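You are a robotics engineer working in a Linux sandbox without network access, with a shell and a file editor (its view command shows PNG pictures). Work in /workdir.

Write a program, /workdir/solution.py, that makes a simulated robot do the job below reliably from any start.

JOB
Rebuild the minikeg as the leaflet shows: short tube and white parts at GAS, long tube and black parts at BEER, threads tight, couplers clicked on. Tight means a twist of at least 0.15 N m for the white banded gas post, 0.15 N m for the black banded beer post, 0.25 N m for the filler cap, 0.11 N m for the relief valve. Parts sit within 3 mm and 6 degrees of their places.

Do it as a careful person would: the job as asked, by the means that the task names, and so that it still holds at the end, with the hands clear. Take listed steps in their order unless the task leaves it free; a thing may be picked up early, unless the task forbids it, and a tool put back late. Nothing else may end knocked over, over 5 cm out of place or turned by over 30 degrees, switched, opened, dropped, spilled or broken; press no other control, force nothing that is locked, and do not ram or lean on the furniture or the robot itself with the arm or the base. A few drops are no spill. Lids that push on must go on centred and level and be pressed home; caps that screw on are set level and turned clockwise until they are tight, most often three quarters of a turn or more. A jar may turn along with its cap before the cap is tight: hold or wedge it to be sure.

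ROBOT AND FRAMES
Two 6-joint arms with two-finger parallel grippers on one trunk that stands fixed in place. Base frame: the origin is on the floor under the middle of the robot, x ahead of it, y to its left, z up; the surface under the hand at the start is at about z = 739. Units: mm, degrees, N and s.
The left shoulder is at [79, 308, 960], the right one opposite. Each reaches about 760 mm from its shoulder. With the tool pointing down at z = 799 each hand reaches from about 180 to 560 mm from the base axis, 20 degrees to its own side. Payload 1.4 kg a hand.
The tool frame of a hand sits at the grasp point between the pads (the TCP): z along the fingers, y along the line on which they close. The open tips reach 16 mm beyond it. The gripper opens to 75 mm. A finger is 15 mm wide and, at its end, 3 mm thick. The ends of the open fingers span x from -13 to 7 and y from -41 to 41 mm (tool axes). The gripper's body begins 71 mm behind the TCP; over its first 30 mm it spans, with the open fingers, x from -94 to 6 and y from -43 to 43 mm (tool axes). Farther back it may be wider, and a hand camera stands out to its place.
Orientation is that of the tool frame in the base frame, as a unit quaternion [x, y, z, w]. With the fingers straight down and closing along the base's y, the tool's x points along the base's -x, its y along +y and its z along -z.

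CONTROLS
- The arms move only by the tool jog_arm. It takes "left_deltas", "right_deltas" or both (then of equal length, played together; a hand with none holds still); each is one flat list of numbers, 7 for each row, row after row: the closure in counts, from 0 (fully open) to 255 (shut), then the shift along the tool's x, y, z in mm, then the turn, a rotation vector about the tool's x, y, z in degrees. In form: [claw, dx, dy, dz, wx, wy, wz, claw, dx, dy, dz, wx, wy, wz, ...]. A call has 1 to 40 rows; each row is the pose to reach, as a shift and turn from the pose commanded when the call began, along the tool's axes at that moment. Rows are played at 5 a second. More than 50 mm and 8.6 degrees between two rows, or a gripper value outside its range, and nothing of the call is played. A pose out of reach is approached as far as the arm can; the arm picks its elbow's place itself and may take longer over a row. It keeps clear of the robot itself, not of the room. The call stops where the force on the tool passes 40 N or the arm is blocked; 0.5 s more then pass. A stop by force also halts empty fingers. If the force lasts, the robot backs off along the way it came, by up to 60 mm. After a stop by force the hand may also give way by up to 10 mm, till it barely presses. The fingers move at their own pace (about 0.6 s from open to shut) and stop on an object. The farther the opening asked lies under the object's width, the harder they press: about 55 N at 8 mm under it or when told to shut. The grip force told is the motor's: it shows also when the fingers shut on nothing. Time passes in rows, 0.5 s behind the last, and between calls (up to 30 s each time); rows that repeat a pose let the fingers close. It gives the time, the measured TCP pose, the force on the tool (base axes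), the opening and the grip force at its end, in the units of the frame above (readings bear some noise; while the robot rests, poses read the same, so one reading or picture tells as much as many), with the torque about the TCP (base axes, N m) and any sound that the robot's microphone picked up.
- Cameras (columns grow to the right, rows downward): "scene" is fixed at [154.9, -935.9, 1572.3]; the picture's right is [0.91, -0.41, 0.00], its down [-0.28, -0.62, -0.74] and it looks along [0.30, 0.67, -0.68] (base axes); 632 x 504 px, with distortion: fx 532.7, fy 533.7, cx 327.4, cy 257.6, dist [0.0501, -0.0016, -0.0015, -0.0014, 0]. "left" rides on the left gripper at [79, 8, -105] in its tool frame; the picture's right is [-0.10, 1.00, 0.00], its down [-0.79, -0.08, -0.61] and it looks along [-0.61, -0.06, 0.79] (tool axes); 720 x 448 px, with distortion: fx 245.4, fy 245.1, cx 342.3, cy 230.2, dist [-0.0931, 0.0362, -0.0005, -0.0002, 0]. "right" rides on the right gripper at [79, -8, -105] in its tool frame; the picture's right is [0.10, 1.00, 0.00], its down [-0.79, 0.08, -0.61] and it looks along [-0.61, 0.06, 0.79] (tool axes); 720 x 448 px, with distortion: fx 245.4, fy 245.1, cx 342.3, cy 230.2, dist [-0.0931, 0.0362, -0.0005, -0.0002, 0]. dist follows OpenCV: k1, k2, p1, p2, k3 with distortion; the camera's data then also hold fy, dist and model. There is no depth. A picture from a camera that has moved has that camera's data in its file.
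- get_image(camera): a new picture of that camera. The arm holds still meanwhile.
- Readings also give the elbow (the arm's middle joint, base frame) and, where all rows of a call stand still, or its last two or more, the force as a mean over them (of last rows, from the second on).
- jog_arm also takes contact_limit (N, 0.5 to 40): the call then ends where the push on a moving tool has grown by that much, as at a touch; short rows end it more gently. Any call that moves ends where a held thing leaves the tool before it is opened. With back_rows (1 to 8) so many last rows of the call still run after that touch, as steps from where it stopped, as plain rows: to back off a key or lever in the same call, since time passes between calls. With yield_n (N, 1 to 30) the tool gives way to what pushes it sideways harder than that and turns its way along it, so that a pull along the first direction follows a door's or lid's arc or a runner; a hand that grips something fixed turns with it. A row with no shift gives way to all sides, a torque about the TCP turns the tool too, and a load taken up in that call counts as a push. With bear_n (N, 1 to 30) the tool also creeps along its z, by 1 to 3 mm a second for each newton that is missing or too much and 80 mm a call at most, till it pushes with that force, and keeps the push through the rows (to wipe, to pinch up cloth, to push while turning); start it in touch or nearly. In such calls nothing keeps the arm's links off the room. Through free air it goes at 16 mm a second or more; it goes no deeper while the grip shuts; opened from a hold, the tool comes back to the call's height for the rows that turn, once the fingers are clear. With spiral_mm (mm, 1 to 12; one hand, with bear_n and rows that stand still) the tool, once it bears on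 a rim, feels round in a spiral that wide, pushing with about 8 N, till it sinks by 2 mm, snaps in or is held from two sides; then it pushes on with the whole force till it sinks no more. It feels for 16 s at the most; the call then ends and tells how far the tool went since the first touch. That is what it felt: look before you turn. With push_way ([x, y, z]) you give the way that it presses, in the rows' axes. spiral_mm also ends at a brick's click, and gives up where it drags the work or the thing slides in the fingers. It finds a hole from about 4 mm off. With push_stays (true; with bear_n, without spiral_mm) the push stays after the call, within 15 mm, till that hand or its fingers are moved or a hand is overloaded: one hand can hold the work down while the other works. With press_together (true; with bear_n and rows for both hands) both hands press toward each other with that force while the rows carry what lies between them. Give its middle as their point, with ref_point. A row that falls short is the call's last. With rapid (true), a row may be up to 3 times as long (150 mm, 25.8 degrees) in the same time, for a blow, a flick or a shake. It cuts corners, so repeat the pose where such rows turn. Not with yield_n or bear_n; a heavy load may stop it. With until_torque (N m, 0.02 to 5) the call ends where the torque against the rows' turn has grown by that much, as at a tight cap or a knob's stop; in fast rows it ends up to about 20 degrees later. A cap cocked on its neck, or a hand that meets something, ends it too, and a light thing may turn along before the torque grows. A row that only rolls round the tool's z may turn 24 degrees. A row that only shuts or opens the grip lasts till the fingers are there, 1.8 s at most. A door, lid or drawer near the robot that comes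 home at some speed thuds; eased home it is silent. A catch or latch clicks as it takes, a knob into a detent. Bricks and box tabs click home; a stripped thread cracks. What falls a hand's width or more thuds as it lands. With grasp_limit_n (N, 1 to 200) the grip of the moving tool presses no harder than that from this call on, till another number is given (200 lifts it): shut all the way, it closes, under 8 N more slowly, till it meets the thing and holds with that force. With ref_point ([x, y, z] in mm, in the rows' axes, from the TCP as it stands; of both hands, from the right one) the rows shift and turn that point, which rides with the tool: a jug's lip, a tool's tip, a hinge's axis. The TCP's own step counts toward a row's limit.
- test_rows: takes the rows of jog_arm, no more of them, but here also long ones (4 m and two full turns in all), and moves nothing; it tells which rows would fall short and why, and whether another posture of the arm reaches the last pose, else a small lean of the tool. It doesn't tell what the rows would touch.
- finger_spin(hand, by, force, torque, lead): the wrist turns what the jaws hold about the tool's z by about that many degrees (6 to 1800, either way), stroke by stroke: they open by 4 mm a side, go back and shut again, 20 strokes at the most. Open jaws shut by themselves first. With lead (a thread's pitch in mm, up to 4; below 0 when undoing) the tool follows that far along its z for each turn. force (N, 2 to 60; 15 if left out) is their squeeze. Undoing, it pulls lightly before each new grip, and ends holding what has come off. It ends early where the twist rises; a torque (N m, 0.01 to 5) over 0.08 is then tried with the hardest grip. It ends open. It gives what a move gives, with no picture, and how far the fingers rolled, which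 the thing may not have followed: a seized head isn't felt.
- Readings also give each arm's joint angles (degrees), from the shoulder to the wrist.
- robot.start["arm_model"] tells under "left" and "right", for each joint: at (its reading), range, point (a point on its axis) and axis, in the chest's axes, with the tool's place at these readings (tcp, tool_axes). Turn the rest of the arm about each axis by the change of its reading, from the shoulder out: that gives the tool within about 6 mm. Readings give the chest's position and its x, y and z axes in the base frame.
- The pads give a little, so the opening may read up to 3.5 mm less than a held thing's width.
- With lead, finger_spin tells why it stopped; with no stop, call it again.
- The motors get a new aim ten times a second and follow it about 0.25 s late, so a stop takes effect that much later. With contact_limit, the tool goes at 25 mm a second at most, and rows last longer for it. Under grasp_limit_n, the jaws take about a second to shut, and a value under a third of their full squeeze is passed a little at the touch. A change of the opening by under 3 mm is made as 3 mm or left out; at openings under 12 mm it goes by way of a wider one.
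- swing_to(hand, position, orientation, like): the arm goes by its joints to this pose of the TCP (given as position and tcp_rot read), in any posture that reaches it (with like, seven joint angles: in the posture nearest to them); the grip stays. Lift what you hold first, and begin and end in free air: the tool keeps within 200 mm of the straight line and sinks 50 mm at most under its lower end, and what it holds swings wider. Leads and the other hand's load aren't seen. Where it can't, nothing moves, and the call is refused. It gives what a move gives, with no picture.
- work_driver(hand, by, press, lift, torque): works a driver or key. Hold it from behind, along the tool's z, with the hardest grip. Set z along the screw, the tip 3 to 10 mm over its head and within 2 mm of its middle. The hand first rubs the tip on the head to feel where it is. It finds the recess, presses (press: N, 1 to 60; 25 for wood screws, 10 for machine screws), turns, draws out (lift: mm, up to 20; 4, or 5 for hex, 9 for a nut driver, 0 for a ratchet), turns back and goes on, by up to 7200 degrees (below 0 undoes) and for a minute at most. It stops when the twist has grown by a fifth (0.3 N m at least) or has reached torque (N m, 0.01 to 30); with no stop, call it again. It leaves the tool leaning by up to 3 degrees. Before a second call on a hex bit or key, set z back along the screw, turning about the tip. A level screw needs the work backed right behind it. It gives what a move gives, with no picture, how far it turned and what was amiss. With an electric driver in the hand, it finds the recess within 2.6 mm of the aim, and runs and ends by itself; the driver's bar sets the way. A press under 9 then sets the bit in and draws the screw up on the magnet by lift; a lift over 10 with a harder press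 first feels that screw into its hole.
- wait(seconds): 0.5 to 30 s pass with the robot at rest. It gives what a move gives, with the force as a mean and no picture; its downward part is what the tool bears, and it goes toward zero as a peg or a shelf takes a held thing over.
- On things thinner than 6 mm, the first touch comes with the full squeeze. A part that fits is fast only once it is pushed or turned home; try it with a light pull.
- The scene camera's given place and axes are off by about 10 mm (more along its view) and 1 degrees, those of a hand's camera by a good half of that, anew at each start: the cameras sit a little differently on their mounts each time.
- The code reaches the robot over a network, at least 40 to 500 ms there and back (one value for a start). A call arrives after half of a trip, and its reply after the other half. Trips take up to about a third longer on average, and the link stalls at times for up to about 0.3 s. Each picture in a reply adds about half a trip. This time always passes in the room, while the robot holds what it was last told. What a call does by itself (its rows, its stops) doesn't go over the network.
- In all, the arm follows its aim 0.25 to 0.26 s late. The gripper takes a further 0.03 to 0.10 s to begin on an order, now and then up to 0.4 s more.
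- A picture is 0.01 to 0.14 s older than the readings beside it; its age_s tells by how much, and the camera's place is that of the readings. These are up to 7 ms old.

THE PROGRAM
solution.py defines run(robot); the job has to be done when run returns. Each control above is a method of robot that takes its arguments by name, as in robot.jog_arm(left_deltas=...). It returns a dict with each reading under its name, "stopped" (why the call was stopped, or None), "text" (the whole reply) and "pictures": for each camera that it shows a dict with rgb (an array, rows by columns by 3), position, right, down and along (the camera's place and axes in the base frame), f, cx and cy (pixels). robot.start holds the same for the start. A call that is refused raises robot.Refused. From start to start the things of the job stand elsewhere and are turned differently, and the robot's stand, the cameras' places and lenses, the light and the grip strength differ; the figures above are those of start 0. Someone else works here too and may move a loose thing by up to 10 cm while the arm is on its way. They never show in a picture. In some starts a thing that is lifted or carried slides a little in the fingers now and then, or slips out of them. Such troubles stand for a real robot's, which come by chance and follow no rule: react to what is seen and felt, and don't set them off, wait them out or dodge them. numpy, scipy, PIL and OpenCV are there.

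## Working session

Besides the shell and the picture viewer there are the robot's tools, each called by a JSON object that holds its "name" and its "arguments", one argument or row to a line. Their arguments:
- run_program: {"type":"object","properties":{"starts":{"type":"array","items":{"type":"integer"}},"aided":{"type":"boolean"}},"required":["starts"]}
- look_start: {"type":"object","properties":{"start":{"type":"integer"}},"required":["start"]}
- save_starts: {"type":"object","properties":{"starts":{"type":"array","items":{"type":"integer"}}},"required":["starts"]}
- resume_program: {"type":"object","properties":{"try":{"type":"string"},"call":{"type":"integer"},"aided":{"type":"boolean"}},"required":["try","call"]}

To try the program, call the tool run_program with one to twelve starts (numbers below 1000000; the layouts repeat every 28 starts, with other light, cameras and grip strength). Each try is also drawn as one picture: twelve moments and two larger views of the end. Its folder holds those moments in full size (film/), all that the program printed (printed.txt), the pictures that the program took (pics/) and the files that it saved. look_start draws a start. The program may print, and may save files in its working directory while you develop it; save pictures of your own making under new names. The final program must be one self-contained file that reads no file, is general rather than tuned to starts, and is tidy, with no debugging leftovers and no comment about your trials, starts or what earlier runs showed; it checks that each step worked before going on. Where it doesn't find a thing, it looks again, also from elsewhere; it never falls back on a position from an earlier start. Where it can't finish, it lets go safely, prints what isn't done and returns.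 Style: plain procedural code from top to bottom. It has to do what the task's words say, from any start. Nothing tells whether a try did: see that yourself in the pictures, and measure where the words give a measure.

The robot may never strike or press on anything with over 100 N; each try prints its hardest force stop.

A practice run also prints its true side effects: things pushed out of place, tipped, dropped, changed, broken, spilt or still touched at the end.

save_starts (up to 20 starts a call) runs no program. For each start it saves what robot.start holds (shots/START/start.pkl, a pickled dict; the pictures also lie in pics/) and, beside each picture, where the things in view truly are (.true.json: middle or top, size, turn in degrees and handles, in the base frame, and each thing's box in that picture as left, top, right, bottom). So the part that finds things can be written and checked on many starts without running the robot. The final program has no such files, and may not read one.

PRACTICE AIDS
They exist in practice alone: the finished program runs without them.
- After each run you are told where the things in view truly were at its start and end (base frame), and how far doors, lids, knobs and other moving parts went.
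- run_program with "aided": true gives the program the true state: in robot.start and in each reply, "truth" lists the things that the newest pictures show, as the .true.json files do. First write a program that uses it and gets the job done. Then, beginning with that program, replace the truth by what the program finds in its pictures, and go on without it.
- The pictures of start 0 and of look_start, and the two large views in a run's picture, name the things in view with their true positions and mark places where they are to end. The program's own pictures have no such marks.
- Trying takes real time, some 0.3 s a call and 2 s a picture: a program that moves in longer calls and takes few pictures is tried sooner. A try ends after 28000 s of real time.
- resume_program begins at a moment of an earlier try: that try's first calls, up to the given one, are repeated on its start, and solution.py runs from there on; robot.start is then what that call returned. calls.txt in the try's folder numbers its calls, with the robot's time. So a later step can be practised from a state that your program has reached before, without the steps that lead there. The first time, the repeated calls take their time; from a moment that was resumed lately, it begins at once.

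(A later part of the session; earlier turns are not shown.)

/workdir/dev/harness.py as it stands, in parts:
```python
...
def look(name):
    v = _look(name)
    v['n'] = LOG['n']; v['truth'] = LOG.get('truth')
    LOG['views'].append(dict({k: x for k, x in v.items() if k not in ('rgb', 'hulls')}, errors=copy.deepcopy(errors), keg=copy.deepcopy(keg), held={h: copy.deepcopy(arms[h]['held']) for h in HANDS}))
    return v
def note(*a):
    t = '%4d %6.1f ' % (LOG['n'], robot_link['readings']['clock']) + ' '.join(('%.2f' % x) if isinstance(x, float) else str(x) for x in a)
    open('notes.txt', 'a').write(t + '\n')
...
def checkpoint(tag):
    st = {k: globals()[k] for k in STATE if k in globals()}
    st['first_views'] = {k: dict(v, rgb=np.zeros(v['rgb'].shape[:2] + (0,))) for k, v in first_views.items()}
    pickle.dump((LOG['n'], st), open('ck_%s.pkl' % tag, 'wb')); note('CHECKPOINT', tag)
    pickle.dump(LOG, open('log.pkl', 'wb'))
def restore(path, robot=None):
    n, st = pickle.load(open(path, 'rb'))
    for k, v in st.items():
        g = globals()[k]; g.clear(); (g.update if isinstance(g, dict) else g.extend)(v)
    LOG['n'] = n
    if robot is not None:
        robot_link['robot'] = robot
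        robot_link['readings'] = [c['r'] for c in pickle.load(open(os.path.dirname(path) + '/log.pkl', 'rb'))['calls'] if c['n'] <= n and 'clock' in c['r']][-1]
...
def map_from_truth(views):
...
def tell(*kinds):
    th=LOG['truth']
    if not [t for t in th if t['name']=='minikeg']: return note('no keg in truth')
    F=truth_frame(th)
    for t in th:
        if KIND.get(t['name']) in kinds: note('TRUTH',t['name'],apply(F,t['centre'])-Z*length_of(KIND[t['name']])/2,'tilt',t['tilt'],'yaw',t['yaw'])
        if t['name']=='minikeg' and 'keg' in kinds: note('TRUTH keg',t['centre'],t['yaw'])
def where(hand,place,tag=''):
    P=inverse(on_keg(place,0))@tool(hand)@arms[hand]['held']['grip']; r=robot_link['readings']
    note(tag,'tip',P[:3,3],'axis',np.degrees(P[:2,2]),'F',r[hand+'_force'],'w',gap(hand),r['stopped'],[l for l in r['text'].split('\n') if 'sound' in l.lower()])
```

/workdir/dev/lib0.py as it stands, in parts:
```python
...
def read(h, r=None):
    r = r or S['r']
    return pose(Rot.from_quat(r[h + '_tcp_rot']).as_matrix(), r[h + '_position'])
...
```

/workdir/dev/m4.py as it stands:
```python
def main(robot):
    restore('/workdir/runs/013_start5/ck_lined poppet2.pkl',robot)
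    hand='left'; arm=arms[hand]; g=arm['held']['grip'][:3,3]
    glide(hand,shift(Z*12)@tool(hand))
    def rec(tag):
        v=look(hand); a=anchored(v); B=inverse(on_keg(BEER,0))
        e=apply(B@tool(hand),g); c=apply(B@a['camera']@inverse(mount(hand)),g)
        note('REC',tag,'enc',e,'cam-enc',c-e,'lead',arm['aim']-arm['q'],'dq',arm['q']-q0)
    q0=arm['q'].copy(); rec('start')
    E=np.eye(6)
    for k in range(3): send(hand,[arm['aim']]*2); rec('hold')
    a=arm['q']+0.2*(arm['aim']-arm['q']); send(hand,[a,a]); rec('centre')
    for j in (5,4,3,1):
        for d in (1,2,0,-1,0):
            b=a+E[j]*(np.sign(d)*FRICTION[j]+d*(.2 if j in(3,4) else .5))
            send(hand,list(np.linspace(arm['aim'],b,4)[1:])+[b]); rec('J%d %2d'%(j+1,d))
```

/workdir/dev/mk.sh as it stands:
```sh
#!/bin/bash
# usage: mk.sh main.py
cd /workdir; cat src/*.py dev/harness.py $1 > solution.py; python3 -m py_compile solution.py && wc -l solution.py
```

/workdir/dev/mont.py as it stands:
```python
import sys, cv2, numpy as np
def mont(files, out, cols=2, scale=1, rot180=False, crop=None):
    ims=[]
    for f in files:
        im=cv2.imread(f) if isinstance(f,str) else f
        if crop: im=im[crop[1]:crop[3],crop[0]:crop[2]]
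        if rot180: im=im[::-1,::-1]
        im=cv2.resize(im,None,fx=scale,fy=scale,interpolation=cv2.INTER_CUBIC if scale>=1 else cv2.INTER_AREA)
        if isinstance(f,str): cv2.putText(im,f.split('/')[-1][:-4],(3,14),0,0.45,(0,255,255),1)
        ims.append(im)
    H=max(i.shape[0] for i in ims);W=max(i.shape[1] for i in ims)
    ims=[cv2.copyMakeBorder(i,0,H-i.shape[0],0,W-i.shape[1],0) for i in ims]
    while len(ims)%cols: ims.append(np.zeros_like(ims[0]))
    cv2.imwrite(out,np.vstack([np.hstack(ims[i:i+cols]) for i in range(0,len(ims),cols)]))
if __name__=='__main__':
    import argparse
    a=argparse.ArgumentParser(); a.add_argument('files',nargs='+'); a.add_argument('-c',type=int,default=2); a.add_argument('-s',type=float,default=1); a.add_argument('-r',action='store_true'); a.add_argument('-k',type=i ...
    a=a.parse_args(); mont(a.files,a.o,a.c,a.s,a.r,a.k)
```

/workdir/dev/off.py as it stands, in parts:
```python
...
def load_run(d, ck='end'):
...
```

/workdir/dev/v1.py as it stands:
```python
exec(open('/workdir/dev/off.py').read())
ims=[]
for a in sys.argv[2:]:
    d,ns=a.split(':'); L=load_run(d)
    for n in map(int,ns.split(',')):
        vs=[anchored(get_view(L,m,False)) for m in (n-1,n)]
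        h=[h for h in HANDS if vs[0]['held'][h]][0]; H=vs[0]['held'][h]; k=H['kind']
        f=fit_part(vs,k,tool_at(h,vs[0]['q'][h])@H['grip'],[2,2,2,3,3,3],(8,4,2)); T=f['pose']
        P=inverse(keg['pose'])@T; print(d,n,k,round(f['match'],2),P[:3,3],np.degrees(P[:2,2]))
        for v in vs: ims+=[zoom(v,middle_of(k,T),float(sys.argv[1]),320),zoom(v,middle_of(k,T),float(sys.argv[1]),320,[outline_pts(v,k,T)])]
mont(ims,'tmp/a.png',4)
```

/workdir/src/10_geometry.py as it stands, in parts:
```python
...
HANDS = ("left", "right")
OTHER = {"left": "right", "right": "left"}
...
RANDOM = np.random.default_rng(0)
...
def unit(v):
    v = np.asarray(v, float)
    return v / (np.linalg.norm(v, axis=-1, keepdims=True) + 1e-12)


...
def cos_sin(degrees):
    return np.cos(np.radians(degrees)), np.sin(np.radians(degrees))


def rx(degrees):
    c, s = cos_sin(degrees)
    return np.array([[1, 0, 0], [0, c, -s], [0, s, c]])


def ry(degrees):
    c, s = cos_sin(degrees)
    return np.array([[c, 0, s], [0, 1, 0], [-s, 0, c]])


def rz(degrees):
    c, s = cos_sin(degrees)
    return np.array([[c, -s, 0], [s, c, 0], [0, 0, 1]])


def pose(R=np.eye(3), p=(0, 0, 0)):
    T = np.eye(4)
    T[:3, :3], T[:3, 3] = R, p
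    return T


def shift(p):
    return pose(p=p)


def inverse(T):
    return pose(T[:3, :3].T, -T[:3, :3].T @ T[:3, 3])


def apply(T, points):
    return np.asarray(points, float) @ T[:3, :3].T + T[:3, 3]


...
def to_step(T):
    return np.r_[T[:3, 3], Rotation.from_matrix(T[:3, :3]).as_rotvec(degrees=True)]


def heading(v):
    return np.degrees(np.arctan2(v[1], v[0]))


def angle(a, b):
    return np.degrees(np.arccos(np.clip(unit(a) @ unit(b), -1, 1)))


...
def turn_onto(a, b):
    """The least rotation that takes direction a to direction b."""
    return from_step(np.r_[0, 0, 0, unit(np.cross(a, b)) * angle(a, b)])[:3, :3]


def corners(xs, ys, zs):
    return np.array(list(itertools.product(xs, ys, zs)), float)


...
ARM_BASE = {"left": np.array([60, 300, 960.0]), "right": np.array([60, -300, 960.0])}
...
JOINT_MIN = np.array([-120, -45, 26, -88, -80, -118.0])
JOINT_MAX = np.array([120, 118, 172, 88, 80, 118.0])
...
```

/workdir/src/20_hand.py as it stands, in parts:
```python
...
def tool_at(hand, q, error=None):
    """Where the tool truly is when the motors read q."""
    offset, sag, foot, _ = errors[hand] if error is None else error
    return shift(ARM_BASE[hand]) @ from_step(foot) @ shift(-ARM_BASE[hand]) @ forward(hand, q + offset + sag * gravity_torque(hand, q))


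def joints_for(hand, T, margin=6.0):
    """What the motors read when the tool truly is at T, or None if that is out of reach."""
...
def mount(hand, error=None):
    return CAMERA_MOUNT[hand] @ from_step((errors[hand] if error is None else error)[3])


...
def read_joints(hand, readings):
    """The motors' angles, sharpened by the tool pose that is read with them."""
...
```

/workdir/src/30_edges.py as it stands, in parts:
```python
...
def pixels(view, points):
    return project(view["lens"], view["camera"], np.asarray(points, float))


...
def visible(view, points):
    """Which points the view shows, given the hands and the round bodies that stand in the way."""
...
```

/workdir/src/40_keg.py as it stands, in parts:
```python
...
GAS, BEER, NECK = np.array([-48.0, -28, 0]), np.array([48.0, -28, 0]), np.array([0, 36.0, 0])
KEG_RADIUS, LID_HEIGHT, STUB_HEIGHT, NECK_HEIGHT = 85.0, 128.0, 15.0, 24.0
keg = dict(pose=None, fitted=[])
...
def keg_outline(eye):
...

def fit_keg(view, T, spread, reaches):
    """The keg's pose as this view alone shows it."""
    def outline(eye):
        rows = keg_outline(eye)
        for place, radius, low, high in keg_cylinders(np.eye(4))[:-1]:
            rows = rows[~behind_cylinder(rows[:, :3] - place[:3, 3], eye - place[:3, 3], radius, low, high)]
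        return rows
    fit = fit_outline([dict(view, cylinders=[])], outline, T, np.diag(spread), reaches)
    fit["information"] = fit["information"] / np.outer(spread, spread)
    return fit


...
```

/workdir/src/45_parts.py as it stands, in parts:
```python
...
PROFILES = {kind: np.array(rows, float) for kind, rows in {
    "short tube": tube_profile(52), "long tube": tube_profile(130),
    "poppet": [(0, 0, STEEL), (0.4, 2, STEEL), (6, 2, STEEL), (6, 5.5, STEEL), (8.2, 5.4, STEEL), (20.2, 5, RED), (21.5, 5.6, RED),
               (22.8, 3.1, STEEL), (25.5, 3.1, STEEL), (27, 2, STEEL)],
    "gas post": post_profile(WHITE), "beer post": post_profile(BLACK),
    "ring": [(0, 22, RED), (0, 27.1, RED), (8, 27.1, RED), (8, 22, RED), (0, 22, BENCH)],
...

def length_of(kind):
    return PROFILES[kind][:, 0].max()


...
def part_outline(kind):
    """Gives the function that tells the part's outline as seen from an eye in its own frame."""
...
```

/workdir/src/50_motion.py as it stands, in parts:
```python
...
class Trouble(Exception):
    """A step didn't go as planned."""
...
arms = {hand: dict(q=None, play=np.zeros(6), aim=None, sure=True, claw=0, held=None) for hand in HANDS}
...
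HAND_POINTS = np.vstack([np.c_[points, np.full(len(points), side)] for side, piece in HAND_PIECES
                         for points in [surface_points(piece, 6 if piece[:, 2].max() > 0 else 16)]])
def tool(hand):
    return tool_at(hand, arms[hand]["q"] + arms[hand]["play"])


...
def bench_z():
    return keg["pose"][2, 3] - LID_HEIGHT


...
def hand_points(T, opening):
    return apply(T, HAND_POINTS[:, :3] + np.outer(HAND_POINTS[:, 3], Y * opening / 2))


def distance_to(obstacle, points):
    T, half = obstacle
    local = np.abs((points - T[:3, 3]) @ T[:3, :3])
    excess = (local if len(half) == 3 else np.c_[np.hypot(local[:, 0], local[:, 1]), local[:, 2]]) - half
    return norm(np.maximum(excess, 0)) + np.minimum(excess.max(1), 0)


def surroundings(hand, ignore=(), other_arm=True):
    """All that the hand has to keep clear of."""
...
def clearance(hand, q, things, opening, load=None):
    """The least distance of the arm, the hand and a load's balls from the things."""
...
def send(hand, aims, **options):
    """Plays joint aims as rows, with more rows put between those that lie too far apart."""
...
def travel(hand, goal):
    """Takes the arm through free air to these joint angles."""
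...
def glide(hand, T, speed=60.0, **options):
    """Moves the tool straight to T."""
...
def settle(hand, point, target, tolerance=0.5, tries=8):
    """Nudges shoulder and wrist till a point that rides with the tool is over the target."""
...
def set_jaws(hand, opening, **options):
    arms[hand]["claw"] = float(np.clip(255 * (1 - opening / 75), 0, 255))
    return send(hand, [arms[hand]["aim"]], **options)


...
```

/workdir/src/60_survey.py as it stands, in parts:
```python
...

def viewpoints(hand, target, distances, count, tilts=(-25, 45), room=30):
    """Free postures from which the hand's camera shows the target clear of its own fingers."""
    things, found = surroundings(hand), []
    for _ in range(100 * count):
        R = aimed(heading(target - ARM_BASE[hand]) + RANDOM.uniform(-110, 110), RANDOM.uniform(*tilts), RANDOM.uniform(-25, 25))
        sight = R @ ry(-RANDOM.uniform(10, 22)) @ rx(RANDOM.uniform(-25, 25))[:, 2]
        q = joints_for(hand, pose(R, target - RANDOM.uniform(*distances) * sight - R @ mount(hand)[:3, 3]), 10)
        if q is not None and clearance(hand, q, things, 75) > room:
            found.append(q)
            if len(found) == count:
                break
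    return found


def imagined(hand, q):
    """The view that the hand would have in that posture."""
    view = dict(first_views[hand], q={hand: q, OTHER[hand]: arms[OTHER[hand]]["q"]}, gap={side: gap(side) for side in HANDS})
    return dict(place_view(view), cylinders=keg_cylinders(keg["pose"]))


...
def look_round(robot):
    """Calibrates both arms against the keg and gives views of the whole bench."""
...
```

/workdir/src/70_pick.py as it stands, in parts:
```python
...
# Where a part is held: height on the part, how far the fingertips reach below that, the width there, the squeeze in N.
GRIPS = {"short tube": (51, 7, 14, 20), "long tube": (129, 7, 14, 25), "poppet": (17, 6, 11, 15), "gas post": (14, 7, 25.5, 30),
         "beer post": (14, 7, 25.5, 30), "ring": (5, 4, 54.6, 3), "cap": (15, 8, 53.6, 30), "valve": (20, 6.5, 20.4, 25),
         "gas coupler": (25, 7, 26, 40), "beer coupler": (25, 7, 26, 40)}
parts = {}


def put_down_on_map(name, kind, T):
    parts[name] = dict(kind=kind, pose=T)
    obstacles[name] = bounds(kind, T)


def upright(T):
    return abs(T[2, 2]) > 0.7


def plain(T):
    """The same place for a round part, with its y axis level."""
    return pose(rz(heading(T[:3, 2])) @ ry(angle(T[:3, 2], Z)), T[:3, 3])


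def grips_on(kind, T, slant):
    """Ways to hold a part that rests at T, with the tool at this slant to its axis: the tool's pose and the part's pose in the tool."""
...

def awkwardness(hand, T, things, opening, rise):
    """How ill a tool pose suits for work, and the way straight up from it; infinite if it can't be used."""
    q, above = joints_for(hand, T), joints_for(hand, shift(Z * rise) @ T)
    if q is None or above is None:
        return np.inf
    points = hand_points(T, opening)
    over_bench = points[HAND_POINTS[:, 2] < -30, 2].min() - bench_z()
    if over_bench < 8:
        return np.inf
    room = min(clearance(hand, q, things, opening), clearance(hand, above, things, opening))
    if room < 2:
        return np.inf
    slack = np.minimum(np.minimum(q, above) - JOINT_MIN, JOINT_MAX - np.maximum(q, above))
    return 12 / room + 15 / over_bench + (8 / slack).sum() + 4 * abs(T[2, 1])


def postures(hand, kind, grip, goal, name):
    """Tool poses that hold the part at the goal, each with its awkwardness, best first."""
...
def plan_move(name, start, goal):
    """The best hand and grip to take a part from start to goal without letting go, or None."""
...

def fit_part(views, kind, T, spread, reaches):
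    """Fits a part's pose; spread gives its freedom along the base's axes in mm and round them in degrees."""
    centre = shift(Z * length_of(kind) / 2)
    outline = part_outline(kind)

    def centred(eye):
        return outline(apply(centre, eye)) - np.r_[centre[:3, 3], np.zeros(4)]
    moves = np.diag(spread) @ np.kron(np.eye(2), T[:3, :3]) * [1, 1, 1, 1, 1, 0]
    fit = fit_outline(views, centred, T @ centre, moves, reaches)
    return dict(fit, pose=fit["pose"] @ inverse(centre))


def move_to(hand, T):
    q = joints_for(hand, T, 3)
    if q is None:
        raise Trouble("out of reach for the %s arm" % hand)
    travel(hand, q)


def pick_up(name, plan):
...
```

```bash
cd /workdir && python3 - <<'E'
def sub(p,a,b):
    s=open(p).read(); assert a in s,(p,a); open(p,'w').write(s.replace(a,b))
sub('src/40_keg.py','85.0, 128.0, 15.0, 24.0','85.0, 129.0, 15.0, 23.0')
sub('src/40_keg.py','def fit_keg(view, T, spread, reaches):','def fit_keg(view, T, spread, reaches, screens=()):')
sub('src/40_keg.py','dict(view, cylinders=[])], outline','dict(view, cylinders=screens)], outline')
sub('src/60_survey.py','tilts=(-25, 45), room=30):','tilts=(-25, 45), room=30, aside=25):')
sub('src/60_survey.py','@ rx(RANDOM.uniform(-25, 25))[:, 2]','@ rx(RANDOM.uniform(-aside, aside))[:, 2]')
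sub('src/70_pick.py','"poppet": (17, 6, 11, 15)','"poppet": (19, 4.5, 11, 20)')
E
cat > src/80_place.py <<'E'

# ---------------------------------------------------------------- lining up over the keg

def on_keg(place, height):
    return keg["pose"] @ shift(place + Z * height)


def held_pose(hand):
    return tool(hand) @ arms[hand]["held"]["grip"]


def cylinders_of(kind, T):
    rows = PROFILES[kind]
    return [(T, max(a[1], b[1]), a[0], b[0]) for a, b in zip(rows, rows[1:]) if b[0] > a[0]]


def anchored(view, screens=()):
    """The view with its camera put where the keg in its own picture says it is."""
    fit = fit_keg(view, keg["pose"], [1.5, 1.5, 1.5, 0.3, 0.3, 0.5], (6, 2, 1.5), screens)
    note("  anchor", view["name"], fit["match"], fit["points"], to_step(inverse(keg["pose"]) @ fit["pose"]))
    return dict(view, camera=keg["pose"] @ inverse(fit["pose"]) @ view["camera"])


def sharpness(view, rows, way):
    """How well the visible ones of these outline rows tell a shift along the way."""
    rows = rows[visible(view, rows[:, :3])]
    uv = pixels(view, rows[:, :3])
    along, moved = unit(pixels(view, rows[:, :3] + rows[:, 3:6]) - uv), pixels(view, rows[:, :3] + way) - uv
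    return 0.01 + np.abs(along[:, 0] * moved[:, 1] - along[:, 1] * moved[:, 0]).sum()


def moved_rows(T, rows):
    return np.c_[apply(T, rows[:, :3]), rows[:, 3:6] @ T[:3, :3].T, rows[:, 6]]


def watch(hand, kind, T):
    """Takes the hand to where its camera sees of a part over the keg what the other hand's camera can't tell."""
    target = apply(T, Z * 8)
    lid = moved_rows(keg["pose"], keg_outline(None)[::3])
    depth = unit(((tool(OTHER[hand]) @ mount(OTHER[hand]))[:3, 3] - target) * [1, 1, 0.4])
    outline = part_outline(kind)

    def blur(q):
        view = imagined(hand, q)
        rows = outline(apply(inverse(T), view["camera"][:3, 3]))
        flat = max(0.0, 0.4 - unit(view["camera"][:3, 3] - target)[2])
        return (1 + 4 * flat) * (1 / sharpness(view, moved_rows(T, rows[rows[:, 2] < 60]), depth) + 0.5 / sharpness(view, lid, depth))
    choices = viewpoints(hand, target, (90, 260), 150, (0, 65), 20, 45)
    if not choices:
        raise Trouble("no place to watch from")
    travel(hand, min(choices, key=blur))


def measure_held(hand, spread, reaches):
    held = arms[hand]["held"]
    views = [anchored(look(side), cylinders_of(held["kind"], held_pose(hand))) for side in HANDS]
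    fit = fit_part(views, held["kind"], held_pose(hand), spread, reaches)
    note("held fit", fit["match"], fit["points"], fit["moved"] * spread)
    held["grip"] = inverse(tool(hand)) @ fit["pose"]
    return fit["pose"]


def holding_at(hand, goal):
    """The tool pose nearest to the present one that has the held part at the goal."""
    part = held_pose(hand)
    return pose(turn_onto(part[:3, 2], goal[:3, 2]) @ part[:3, :3], goal[:3, 3]) @ inverse(arms[hand]["held"]["grip"])


def line_up(hand, place, top, mouth):
    held = arms[hand]["held"]
    T = postures(hand, held["kind"], held["grip"], on_keg(place, mouth), held["name"])[0][1]
    move_to(hand, shift(Z * (top - mouth + 30)) @ T)
    glide(hand, shift(Z * (top - mouth + 10)) @ T)
    watch(OTHER[hand], held["kind"], held_pose(hand))
    measure_held(hand, [1.5, 1.5, 1.5, 3, 3, 3], (12, 4, 2))
    goal = on_keg(place, mouth + 3)
    glide(hand, holding_at(hand, goal), 30)
    note("settle", settle(hand, held["grip"][:3, 3], goal[:3, 3], 0.8))
    part = measure_held(hand, [0.7, 0.7, 0.7, 1, 1, 1], (3, 1.5))
    note("settle", settle(hand, held["grip"][:3, 3], goal[:3, 3], 0.4))
E
cat >> dev/harness.py <<'E'
def step(name,place,top,mouth,depths,fitted,release=True):
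    plan=plan_move(name,parts[name]['pose'],on_keg(place,mouth)); hand=plan['hand']; kind=parts[name]['kind']
    note('PLAN',name,hand,plan['slant'],plan['cost'])
    pick_up(name,plan)
    line_up(hand,place,top,mouth); where(hand,place); tell(kind)
    checkpoint('lined '+name)
    for d in depths: glide(hand,holding_at(hand,on_keg(place,mouth-d)),15 if d<15 else 40); where(hand,place,d)
    measure_held(hand,[1,1,1.5,2,2,2],(5,2)); where(hand,place); tell(kind)
    checkpoint('down '+name)
    set_jaws(hand,GRIPS[kind][2]+12); arms[hand]['held']=None
    glide(hand,shift(Z*45)@tool(hand)); look(hand); look(OTHER[hand]); tell(kind)
    keg['fitted']+=[(place,)+f for f in fitted]
    checkpoint('done '+name)
E
sed -i "s/if KIND.get(t\['name'\]) in kinds: note/if KIND.get(t['name']) in kinds and norm(apply(F,t['centre'])[:2])<85: note/" dev/harness.py
cat > dev/m2.py <<'E'
def main(robot):
    map_from_truth(look_round(robot)); checkpoint('survey')
    step('short tube',GAS,15,15,(6,38),[(7,17)])
    step('long tube',BEER,15,15,(6,116),[(7,17)])
    step('poppet',GAS,17,17,(6,),[(5.6,38)])
    step('poppet2',BEER,17,17,(6,),[(5.6,38)])
    step('gas post',GAS,38,15,(4,8,12,15),[(13,28),(9,46)])
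E
dev/mk.sh dev/m2.py
```

```text
1295 solution.py
```

{"name": "run_program", "arguments": {
  "starts": [4,5,8],
  "aided": true
}}

```text
start 4: the program ran to its end; ended at 293 s after 198 calls; force stops 0; side effects: none; picture: runs/016_start4/film.png
truly, at the start (base frame, mm): minikeg middle [319.0, 79.0, 818.0], turned -178.0 degrees; short gas tube middle [587.0, 134.0, 768.0], turned 70.0 degrees; poppet valve middle [546.0, 57.0, 756.0], turned -76.0 degrees; long beer tube middle [473.0, 363.0, 813.0], turned -69.0 degrees; poppet valve middle [576.0, 70.0, 756.0], turned 87.0 degrees; sealing ring middle [255.0, -87.0, 746.0], turned 152.0 degrees; white banded gas post middle [447.0, 153.0, 755.0], turned -133.0 degrees; gas coupler middle [435.0, -174.0, 756.0], turned -6.0 degrees; black banded beer post middle [187.0, 10.0, 755.0], turned -20.0 degrees; beer coupler middle [371.0, -296.0, 756.0], turned -163.0 degrees; filler cap middle [348.0, -189.0, 756.0], turned -153.0 degrees; relief valve middle [300.0, -77.0, 753.0], turned -157.0 degrees; parts block middle [366.0, 288.0, 751.0], turned -89.0 degrees; tube rack middle [484.0, 333.0, 760.0], turned -69.0 degrees
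truly, at the end (base frame, mm): minikeg middle [319.0, 79.0, 818.0], turned -178.0 degrees; short gas tube middle [365.0, 109.0, 862.0], turned 49.0 degrees; poppet valve middle [365.0, 109.0, 895.0], turned -137.0 degrees; long beer tube middle [270.0, 105.0, 823.0], turned -118.0 degrees; poppet valve middle [270.0, 104.0, 895.0], turned 67.0 degrees; sealing ring middle [255.0, -87.0, 746.0], turned 152.0 degrees; white banded gas post middle [447.0, 153.0, 755.0], turned -133.0 degrees; gas coupler middle [435.0, -174.0, 756.0], turned -6.0 degrees; black banded beer post middle [187.0, 10.0, 755.0], turned -20.0 degrees; beer coupler middle [371.0, -296.0, 756.0], turned -163.0 degrees; filler cap middle [348.0, -189.0, 756.0], turned -153.0 degrees; relief valve middle [300.0, -77.0, 753.0], turned -157.0 degrees; parts block middle [366.0, 288.0, 751.0], turned -89.0 degrees; tube rack middle [484.0, 333.0, 760.0], turned -69.0 degrees; leaflet middle [678.0, -257.0, 875.0], turned -95.0 degrees
Traceback (most recent call last):
  File "solution.py", line 1241, in run
    main(Proxy(robot))
    ~~~~^^^^^^^^^^^^^^
  File "solution.py", line 1295, in main
    step('gas post',GAS,38,15,(4,8,12,15),[(13,28),(9,46)])
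    ~~~~^^^^^^^^^^^^^^^^^^^^^^^^^^^^^^^^^^^^^^^^^^^^^^^^^^^
  File "solution.py", line 1277, in step
    plan=plan_move(name,parts[name]['pose'],on_keg(place,mouth)); hand=plan['hand']; kind=parts[name]['kind']
                                                                       ~~~~^^^^^^^^
TypeError: 'NoneType' object is not subscriptable

cpu 29 real 335 calls 198

start 5: the program ran to its end; ended at 283 s after 201 calls; force stops 0; side effects: none; picture: runs/016_start5/film.png
truly, at the start (base frame, mm): minikeg middle [380.0, 2.0, 823.0], turned 90.0 degrees; short gas tube middle [454.0, 134.0, 773.0], turned 111.0 degrees; poppet valve middle [263.0, 358.0, 761.0], turned -27.0 degrees; long beer tube middle [476.0, 338.0, 818.0], turned -81.0 degrees; poppet valve middle [503.0, 182.0, 761.0], turned -93.0 degrees; sealing ring middle [398.0, -270.0, 751.0], turned 54.0 degrees; white banded gas post middle [558.0, 210.0, 760.0], turned -2.0 degrees; gas coupler middle [445.0, -184.0, 761.0], turned -5.0 degrees; black banded beer post middle [294.0, 132.0, 760.0], turned 149.0 degrees; beer coupler middle [593.0, -337.0, 761.0], turned 33.0 degrees; filler cap middle [571.0, -37.0, 761.0], turned -42.0 degrees; relief valve middle [580.0, 38.0, 758.0], turned -159.0 degrees; parts block middle [392.0, 265.0, 756.0], turned -85.0 degrees; tube rack middle [482.0, 307.0, 765.0], turned -81.0 degrees
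truly, at the end (base frame, mm): minikeg middle [380.0, 2.0, 823.0], turned 90.0 degrees; poppet valve middle [409.0, -45.0, 900.0], turned -153.0 degrees; long beer tube middle [409.0, 50.0, 828.0], turned -115.0 degrees; poppet valve middle [429.0, 43.0, 883.0], turned -133.0 degrees; sealing ring middle [398.0, -270.0, 751.0], turned 54.0 degrees; white banded gas post middle [558.0, 210.0, 760.0], turned -2.0 degrees; gas coupler middle [445.0, -184.0, 761.0], turned -5.0 degrees; black banded beer post middle [294.0, 132.0, 760.0], turned 149.0 degrees; beer coupler middle [593.0, -337.0, 761.0], turned 33.0 degrees; filler cap middle [571.0, -37.0, 761.0], turned -42.0 degrees; relief valve middle [580.0, 38.0, 758.0], turned -159.0 degrees; parts block middle [392.0, 265.0, 756.0], turned -85.0 degrees; tube rack middle [482.0, 307.0, 765.0], turned -81.0 degrees
Traceback (most recent call last):
  File "solution.py", line 1241, in run
    main(Proxy(robot))
    ~~~~^^^^^^^^^^^^^^
  File "solution.py", line 1295, in main
    step('gas post',GAS,38,15,(4,8,12,15),[(13,28),(9,46)])
    ~~~~^^^^^^^^^^^^^^^^^^^^^^^^^^^^^^^^^^^^^^^^^^^^^^^^^^^
  File "solution.py", line 1277, in step
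    plan=plan_move(name,parts[name]['pose'],on_keg(place,mouth)); hand=plan['hand']; kind=parts[name]['kind']
                                                                       ~~~~^^^^^^^^
TypeError: 'NoneType' object is not subscriptable

cpu 27 real 332 calls 201

start 8: the program ran to its end; ended at 309 s after 197 calls; force stops 0; side effects: none; picture: runs/016_start8/film.png
truly, at the start (base frame, mm): minikeg middle [388.0, -68.0, 814.0], turned -90.0 degrees; short gas tube middle [504.0, 126.0, 764.0], turned -141.0 degrees; poppet valve middle [411.0, 168.0, 752.0], turned -67.0 degrees; long beer tube middle [468.0, 285.0, 809.0], turned -85.0 degrees; poppet valve middle [463.0, 63.0, 752.0], turned 142.0 degrees; sealing ring middle [222.0, -229.0, 742.0], turned 130.0 degrees; white banded gas post middle [200.0, 62.0, 751.0], turned -29.0 degrees; gas coupler middle [478.0, -232.0, 752.0], turned -24.0 degrees; black banded beer post middle [320.0, 346.0, 751.0], turned 81.0 degrees; beer coupler middle [331.0, -453.0, 752.0], turned -55.0 degrees; filler cap middle [327.0, -301.0, 752.0], turned -42.0 degrees; relief valve middle [518.0, 62.0, 748.0], turned 154.0 degrees; parts block middle [365.0, 223.0, 747.0], turned -95.0 degrees; tube rack middle [471.0, 253.0, 756.0], turned -85.0 degrees; leaflet middle [622.0, -394.0, 871.0], turned -96.0 degrees
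truly, at the end (base frame, mm): minikeg middle [388.0, -68.0, 814.0], turned -90.0 degrees; short gas tube middle [360.0, -20.0, 858.0], turned -157.0 degrees; poppet valve middle [361.0, -19.0, 891.0], turned -106.0 degrees; long beer tube middle [360.0, -116.0, 819.0], turned -128.0 degrees; poppet valve middle [361.0, -116.0, 891.0], turned 123.0 degrees; sealing ring middle [222.0, -229.0, 742.0], turned 130.0 degrees; white banded gas post middle [200.0, 62.0, 751.0], turned -29.0 degrees; gas coupler middle [478.0, -232.0, 752.0], turned -24.0 degrees; black banded beer post middle [320.0, 346.0, 751.0], turned 81.0 degrees; beer coupler middle [331.0, -453.0, 752.0], turned -55.0 degrees; filler cap middle [327.0, -301.0, 752.0], turned -42.0 degrees; relief valve middle [518.0, 62.0, 748.0], turned 154.0 degrees; leaflet middle [622.0, -394.0, 871.0], turned -96.0 degrees; parts block middle [365.0, 223.0, 747.0], turned -95.0 degrees; tube rack middle [471.0, 253.0, 756.0], turned -85.0 degrees
Traceback (most recent call last):
  File "solution.py", line 1241, in run
    main(Proxy(robot))
    ~~~~^^^^^^^^^^^^^^
  File "solution.py", line 1295, in main
    step('gas post',GAS,38,15,(4,8,12,15),[(13,28),(9,46)])
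    ~~~~^^^^^^^^^^^^^^^^^^^^^^^^^^^^^^^^^^^^^^^^^^^^^^^^^^^
  File "solution.py", line 1277, in step
    plan=plan_move(name,parts[name]['pose'],on_keg(place,mouth)); hand=plan['hand']; kind=parts[name]['kind']
                                                                       ~~~~^^^^^^^^
TypeError: 'NoneType' object is not subscriptable

cpu 51 real 377 calls 197
```

```bash
cd /workdir && for s in 4 5 8; do echo; grep -v "CHECKP\|anchor\|settle\|lifted\|at grasp\|width" runs/016_start$s/notes.txt | sed -n '/PLAN poppet /,$p' | cut -c1-4,12-130; done
```

```text
 132 PLAN poppet left 30 4.99
 139 pick fit poppet 0.44 244 [ 0.67  0.77 -1.14  0.13  0.16  0.  ]
 152 held fit 0.56 144 [-1.25 -0.16  0.63 -3.05 -2.88  0.01]
 155 held fit 0.60 140 [ 0.38 -0.1  -0.16 -0.35 -0.67 -0.  ]
 158  tip [-0.05  0.33 20.98] axis [ 0.74 -0.26] F [0.6, -0.4, 0.8] w 9.60 None []
 158 TRUTH poppet valve [-47.98 -27.34  21.5 ] tilt 4 yaw -137.00
 159 6 tip [-0.02 -0.05 11.05] axis [0.15 0.02] F [0.1, 0.5, 2.1] w 9.60 None []
 161 held fit 0.59 124 [ 0.04 -0.61  0.11  0.08 -0.05  0.  ]
 161  tip [-0.05  0.54 11.16] axis [0.21 0.1 ] F [0.1, 0.5, 2.1] w 9.60 None []
 161 TRUTH poppet valve [-47.98 -27.34  12.5 ] tilt 4 yaw -137.00
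 165 TRUTH poppet valve [-47.02 -28.38  10.5 ] tilt 0 yaw -137.00
 165 PLAN poppet2 left 30 4.59
 172 pick fit poppet2 0.52 239 [-0.05  0.43 -1.26 -0.25 -0.51  0.  ]
 183 held fit 0.53 146 [-0.1   0.7   1.2   0.24 -0.53 -0.  ]
 186 held fit 0.49 146 [-0.54 -0.25  0.54  0.26 -0.18 -0.  ]
 191  tip [-0.27  0.53 20.23] axis [0.16 0.1 ] F [0.7, -1.8, 1.4] w 9.60 None []
 191 TRUTH poppet valve [-47.02 -28.38  10.5 ] tilt 0 yaw -137.00
 191 TRUTH poppet valve [ 47.1  -26.66  18.5 ] tilt 1 yaw 67.00
 192 6 tip [ 0.29  0.5  11.63] axis [0.1  0.01] F [-1.0, -0.6, 1.9] w 9.60 None []
 194 held fit 0.52 127 [-0.02 -0.27  0.14 -0.59 -2.15 -0.  ]
 194  tip [-0.18  0.93 11.78] axis [ 2.22 -0.69] F [-1.0, -0.6, 1.9] w 9.60 None []
 194 TRUTH poppet valve [-47.02 -28.38  10.5 ] tilt 0 yaw -137.00
 194 TRUTH poppet valve [ 48.1  -26.69  10.5 ] tilt 1 yaw 67.00
 198 TRUTH poppet valve [-47.02 -28.38  10.5 ] tilt 0 yaw -137.00
 198 TRUTH poppet valve [ 48.1  -26.69  10.5 ] tilt 0 yaw 67.00

 129 PLAN poppet left 30 4.78
 136 pick fit poppet 0.57 246 [ 0.82  0.88  0.98  1.41 -0.06  0.  ]
 147 held fit 0.56 127 [ 1.44 -0.48  2.28 -1.6   1.2   0.  ]
 153 held fit 0.54 129 [-0.33 -0.59 -0.36 -0.15 -0.22  0.  ]
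 161  tip [-0.04 -0.35 20.18] axis [-0.24  0.11] F [-0.2, 0.7, -0.7] w 9.60 None []
 161 TRUTH poppet valve [-48.  -29.   19.5] tilt 4 yaw -154.00
 162 6 tip [ 0.3  -0.76 12.48] axis [-0.04  0.23] F [1.0, -0.5, 1.3] w 9.60 None []
 164 held fit 0.60 104 [-0.07  0.42  0.89 -1.98  0.74 -0.01]
 164  tip [ 0.25 -0.51 13.38] axis [ 1.96 -0.47] F [1.0, -0.5, 1.3] w 9.60 None []
 164 TRUTH poppet valve [-48.  -29.   11.5] tilt 4 yaw -153.00
 168 TRUTH poppet valve [-47.  -29.   10.5] tilt 0 yaw -153.00
 168 PLAN poppet2 left 15 4.14
 175 pick fit poppet2 0.58 242 [0.75 0.57 0.03 0.29 0.01 0.  ]
 188 held fit 0.67 135 [-0.64  0.73  0.2  -1.67 -1.22 -0.01]
 191 held fit 0.68 137 [ 0.04  0.02  0.02  0.35 -0.19  0.  ]
 194  tip [ 0.01 -0.46 19.33] axis [-0.36  0.37] F [2.9, -2.5, 1.7] w 9.60 None []
 194 TRUTH poppet valve [-47.  -29.   10.5] tilt 0 yaw -153.00
 194 TRUTH poppet valve [ 48.  -29.   19.5] tilt 2 yaw -154.00
 195 6 tip [ 0.46  0.07 11.94] axis [-0.19  0.12] F [0.2, -0.7, 1.5] w 9.60 None []
 197 held fit 0.66 121 [-0.62 -0.97  0.09 -0.18 -1.07 -0.  ]
 197  tip [-0.57  0.42 12.03] axis [-0.02  1.2 ] F [0.2, -0.7, 1.5] w 9.60 None []
 197 TRUTH poppet valve [-47.  -29.   10.5] tilt 0 yaw -153.00
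 197 TRUTH poppet valve [ 47.  -28.   12.5] tilt 2 yaw -154.00
 201 TRUTH poppet valve [-47.  -29.   10.5] tilt 0 yaw -153.00
 201 TRUTH poppet valve [ 41.  -49.   -6.5] tilt 90 yaw -133.00

 135 PLAN poppet left 15 4.19
 142 pick fit poppet 0.57 242 [-0.39  0.41 -0.79 -0.88 -0.73  0.  ]
 153 held fit 0.62 140 [-0.03  1.04  1.08 -2.74 -2.9  -0.  ]
 156 held fit 0.58 130 [ 0.09 -0.28  0.74 -0.36  0.13 -0.  ]
 159  tip [ 0.   -0.09 21.15] axis [-0.24  0.28] F [1.0, 0.8, 1.8] w 9.80 None []
 159 TRUTH poppet valve [-47.  -28.   21.5] tilt 5 yaw -107.00
 160 6 tip [-0.7   0.62 11.68] axis [0.02 0.02] F [1.2, -1.3, 2.4] w 9.80 None []
 162 held fit 0.59 97 [-0.04  0.23 -0.85  0.78  0.19 -0.  ]
 162  tip [-1.12  0.54 10.83] axis [0.81 0.19] F [1.2, -1.3, 2.4] w 9.80 None []
 162 TRUTH poppet valve [-48.  -27.   11.5] tilt 5 yaw -107.00
 166 TRUTH poppet valve [-49.  -27.   10.5] tilt 0 yaw -106.00
 166 PLAN poppet2 left 30 4.48
 173 pick fit poppet2 0.57 241 [-0.33  0.66 -0.38 -0.61 -0.67  0.  ]
 183 held fit 0.52 147 [ 0.41 -0.57  1.1   1.37  1.87 -0.  ]
 188 held fit 0.53 146 [-0.05 -0.47  0.4  -0.19  0.41 -0.  ]
 190  tip [ 0.19  0.03 20.23] axis [-0.21  0.35] F [1.5, -3.0, 0.6] w 9.50 None []
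 190 TRUTH poppet valve [-49.  -27.   10.5] tilt 0 yaw -106.00
 190 TRUTH poppet valve [ 48.  -28.   19.5] tilt 2 yaw 123.00
 191 6 tip [-0.13  0.35 12.2 ] axis [-0.18  0.05] F [1.8, -2.0, 0.5] w 9.50 None []
 193 held fit 0.53 122 [-0.31  0.49  1.22 -1.89 -1.35  0.01]
 193  tip [-0.17  0.36 13.44] axis [-2.09 -1.27] F [1.8, -2.0, 0.5] w 9.50 None []
 193 TRUTH poppet valve [-49.  -27.   10.5] tilt 0 yaw -106.00
 193 TRUTH poppet valve [ 48.  -28.   11.5] tilt 2 yaw 123.00
 197 TRUTH poppet valve [-49.  -27.   10.5] tilt 0 yaw -106.00
 197 TRUTH poppet valve [ 48.  -27.   10.5] tilt 0 yaw 123.00
```

```bash
cd /workdir && OMP_NUM_THREADS=1 python3 dev/v1.py 22 016_start4:155 016_start8:156 016_start5:197; cat > dev/t1.py <<'E'
exec(open('/workdir/dev/off.py').read())
L=load_run('016_start5')
for c in L['calls'][193:]:
    if 'clock' in c['r']: print(c['n'],c['kw'],to_step(inverse(on_keg(BEER,0))@tool_at('left',read_joints('left',c['r']))),c['r']['left_gripper_width'],c['r']['text'][:60].replace('\n',' '))
name='gas post';kind=name
for hand in HANDS:
    things = surroundings(hand, ("bench", name), False)
    for slant in (-30,-42,-50,-60,50,60,75,90):
        picks = [(awkwardness(hand, T, things, GRIPS[kind][2] + 14, 45), T, grip) for T, grip in grips_on(kind, parts[name]['pose'], slant)]
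        print(hand,slant,np.array([p[0] for p in picks]),np.array([p[0] for p in postures(hand,kind,picks[0][2],on_keg(GAS,15),name)]))
E
OMP_NUM_THREADS=1 python3 dev/t1.py
```

```text
016_start4 155 poppet 0.59 [-47.81 -28.01  19.29] [-0.05  0.15]
016_start8 156 poppet 0.57 [-47.15 -27.49  22.21] [0.   0.66]
016_start5 197 poppet 0.67 [ 47.44 -27.52  12.04] [-0.04  1.03]
194 {'left_deltas': 2} [  1.81   3.24  49.93 159.77  67.81 -17.75] 9.6 clock: 277.1 left_position: [404.5, 51.4, 928.7] left_tcp_ro
195 {'left_deltas': 6} [  2.85   3.3   42.38 160.01  68.21 -17.93] 9.6 clock: 278.9 left_position: [404.4, 52.3, 921.1] left_tcp_ro
198 {'left_deltas': 1} [  2.75   3.39  42.39 160.07  68.35 -18.07] 22.6 clock: 280.4 left_position: [404.3, 52.2, 921.1] left_tcp_ro
199 {'left_deltas': 7} [  2.56   3.69  87.69 160.07  68.19 -17.94] 22.6 clock: 282.4 left_position: [404.2, 52.8, 966.4] left_tcp_ro
left -30 [inf inf inf] [2.68]
left -42 [inf inf inf] [2.71 6.63]
left -50 [inf inf inf] [2.79]
left -60 [inf inf inf] []
left 50 [inf inf inf] [2.06 2.07 2.1  2.1  2.14 2.18 2.25 2.38 2.49]
left 60 [inf inf inf] [2.2  2.23 2.32 2.44 2.58 2.81 2.94 2.98 3.18]
left 75 [inf inf inf] [2.62 3.2 ]
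left 90 [inf inf inf] []
right -30 [inf inf inf] [2.27 2.49 2.7  2.71 2.79]
right -42 [inf inf inf] [2.4  2.8  3.2  3.73 5.92]
right -50 [inf inf inf] [2.49 2.94]
right -60 [inf inf inf] [2.62 3.33]
right 50 [inf inf inf] [2.15 2.15 2.17 2.18 2.2  2.21 2.28 2.28 2.48 2.54]
right 60 [inf inf inf] [2.3  2.3  2.31 2.31 2.32 2.33 2.4  2.42 2.66 2.72]
right 75 [inf inf inf] [2.48 2.51 2.54 2.58 2.59 2.67 2.72]
right 90 [inf inf inf] []
```

View /workdir/tmp/a.png

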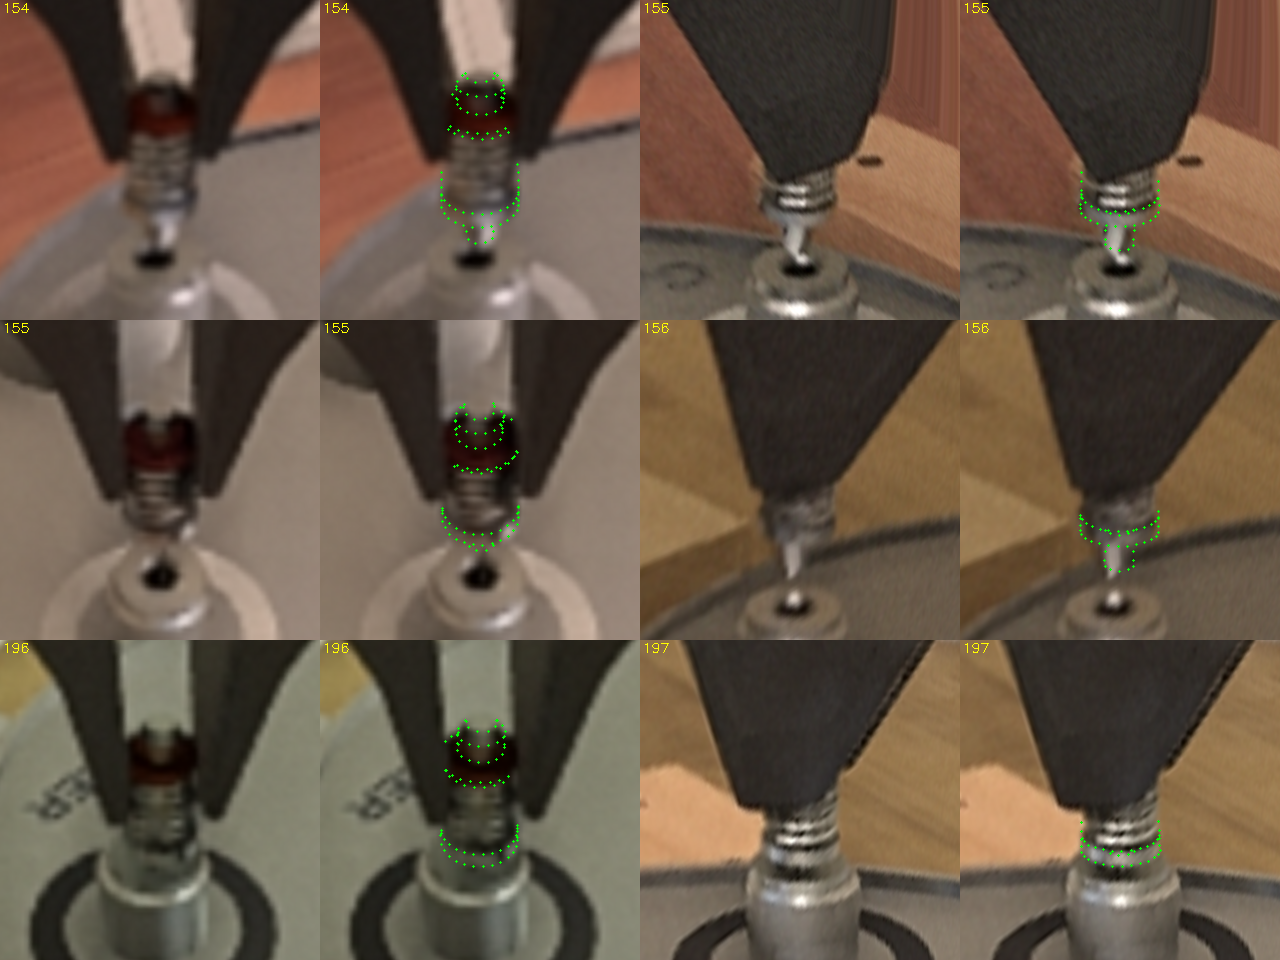

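```bash
cd /workdir && cat > dev/ed.py <<'E'
def sub(p,a,b):
    s=open(p).read(); assert a in s,(p,a); open(p,'w').write(s.replace(a,b))
def between(p,a,b,new):
    s=open(p).read(); i=s.index(a); j=s.index(b,i) if b else len(s); open(p,'w').write(s[:i]+new+s[j:])
E
python3 - <<'E'
exec(open('dev/ed.py').read())
between('src/70_pick.py','def awkwardness','def fit_part','''def handiest(hand, poses, name, bound=np.inf):
    """Of these tool poses the one that suits best for work and for the way straight up: its awkwardness and its index."""
    things, opening = surroundings(hand, ("bench", name), False), GRIPS[parts[name]["kind"]][2] + 14
    reachable, best = [], (bound, None)
    for index, T in enumerate(poses):
        q = joints_for(hand, T)
        above = None if q is None else joints_for(hand, shift(Z * RISE) @ T)
        if above is not None:
            slack = np.minimum(np.minimum(q, above) - JOINT_MIN, JOINT_MAX - np.maximum(q, above))
            over_bench = hand_points(T, opening)[HAND_POINTS[:, 2] < -30, 2].min() - bench_z()
            if over_bench > 8:
                reachable.append((15 / over_bench + (8 / slack).sum() + 4 * abs(T[2, 1]), index, q, above))
    for strain, index, q, above in sorted(reachable):
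        if strain + 0.3 < best[0]:
            room = clearance(hand, q, things, opening)
            if room > 2 and strain + 12 / room < best[0] and clearance(hand, above, things, opening) > min(room, 8):
                best = (strain + 12 / room, index)
    return best


def holds_at(goal, grip):
    """Tool poses that hold a part at the goal."""
    poses = [plain(goal) @ pose(rz(turn)) @ inverse(grip) for turn in range(0, 360, 15)]
    return [T for T in poses if T[2, 2] < -0.2 and abs(T[2, 1]) < 0.3]


def plan_move(name, start, goal):
    """The best hand and grip to take a part from start to goal without letting go; the cost is infinite if there is none."""
    kind, best = parts[name]["kind"], dict(cost=np.inf)
    for slant, hand in itertools.product((0, 15, -15, 30, -30, 42, -42, 50, -50, 60, -60, 75, -75, 90, -90, 110, -110, -130), HANDS):
        cost = abs(slant) / 25 * (upright(start) + upright(goal))
        picks = list(grips_on(kind, start, slant)) if cost + 3 < best["cost"] else []
        taking, pick = handiest(hand, [T for T, _ in picks], name, best["cost"] - cost - 1.5)
        if pick is not None:
            putting, put = handiest(hand, holds_at(goal, picks[pick][1]), name, best["cost"] - cost - taking)
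            if put is not None:
                best = dict(cost=cost + taking + putting, hand=hand, slant=slant, tool=picks[pick][0], goal=goal)
    return best


def resting(kind, place, yaw, tilt):
    """The pose of a part that rests on the bench with its middle over the place."""
    T = pose(rz(yaw) @ ry(tilt), (place[0], place[1], 0)) @ shift(-Z * length_of(kind) / 2)
    c, s = cos_sin(tilt)
    T[2, 3] = bench_z() - (PROFILES[kind][:, 0] * c - PROFILES[kind][:, 1] * s).min()
    return T


def plan_detour(name, goal):
    """A move to a free place on the bench from which the part can be taken to the goal more easily."""
    kind, start = parts[name]["kind"], parts[name]["pose"]
    spots = corners(range(240, 520, 10), range(-420, 420, 10), [bench_z() + 10])
    room = np.min([distance_to(thing, spots) for thing in surroundings("left", ("bench", name), False)], axis=0)
    spots = spots[room > min(85, np.percentile(room, 90))]
    best = (np.inf, None)
    for attempt in range(150):
        spot = spots[RANDOM.integers(len(spots))]
        toward = ARM_BASE[HANDS[attempt % 2]] - spot
        tilt = 0 if kind in STEADY and (attempt % 8 < 2 or upright(start)) else LYING_TILT.get(kind, 0)
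        T = resting(kind, spot, heading(toward) + RANDOM.uniform(-80, 80), tilt)
        first = plan_move(name, start, T)
        if first["cost"] + 6 < best[0]:
            cost = first["cost"] + min(plan_move(name, T, goal)["cost"], 50 + angle(T[:3, 2], toward * [1, 1, 0]) * np.sign(tilt) / 5)
            best = min(best, (cost, first), key=lambda entry: entry[0])
        if best[0] < 11 + attempt / 5:
            break
    if best[1] is None:
        raise Trouble("the %s can't be reached" % name)
    return best[1]


''')
sub('src/70_pick.py','parts = {}\n','RISE = 45.0\nparts = {}\n')
sub('src/70_pick.py','return abs(T[2, 2]) > 0.7','return bool(abs(T[2, 2]) > 0.7)')
sub('src/45_parts.py','\n\ndef length_of','''# The tilt at which each part lies on its side, and the parts that can safely be stood on end.
LYING_TILT = {"short tube": 86.5, "long tube": 88.5, "poppet": 90, "gas post": 90, "beer post": 90, "valve": 90, "gas coupler": 94, "beer coupler": 94}
STEADY = ("gas post", "beer post", "ring", "cap", "gas coupler", "beer coupler")


def length_of''')
open('src/70_pick.py','a').write('''

def let_go(hand, kind):
    """Slackens the grip so that the part can seat itself, opens and rises."""
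    send(hand, [arms[hand]["aim"]], grasp_limit_n=2)
    set_jaws(hand, GRIPS[kind][2] + 14)
    arms[hand]["held"] = None
    glide(hand, shift(Z * RISE) @ tool(hand))


def hold_for(hand, goal):
    held = arms[hand]["held"]
    poses = holds_at(goal, held["grip"])
    index = handiest(hand, poses, held["name"])[1]
    if index is None:
        raise Trouble("the %s can't be brought to its place in this grip" % held["name"])
    return poses[index]


def set_down(hand, goal):
    held = arms[hand]["held"]
    T = hold_for(hand, goal)
    move_to(hand, shift(Z * RISE) @ T)
    glide(hand, shift(Z * 5) @ T)
    glide(hand, shift(-Z * 1.5) @ T, 15)
    put_down_on_map(held["name"], held["kind"], goal)
    let_go(hand, held["kind"])
''')
sub('src/80_place.py','postures(hand, held["kind"], held["grip"], on_keg(place, mouth), held["name"])[0][1]','hold_for(hand, on_keg(place, mouth))')
sub('dev/harness.py',"plan=plan_move(name,parts[name]['pose'],on_keg(place,mouth)); hand","""for k in range(3):
        plan=plan_move(name,parts[name]['pose'],on_keg(place,mouth))
        if plan['cost']<20: break
        plan=plan_detour(name,on_keg(place,mouth)); note('DETOUR',name,plan['hand'],plan['slant'],plan['cost'],plan['goal'][:3,3],plan['goal'][:3,2])
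        pick_up(name,plan); set_down(plan['hand'],plan['goal'])
    hand""")
sub('dev/harness.py',"""set_jaws(hand,GRIPS[kind][2]+12); arms[hand]['held']=None
    glide(hand,shift(Z*45)@tool(hand)); look""","let_go(hand,kind); look")
E
cat > dev/m5.py <<'E'
def main(robot):
    restore('/workdir/runs/016_start4/ck_done poppet2.pkl',robot)
    step('gas post',GAS,38,15,(4,8,12,15),[(13,28),(9,46)])
E
dev/mk.sh dev/m5.py
```

```text
1353 solution.py
```

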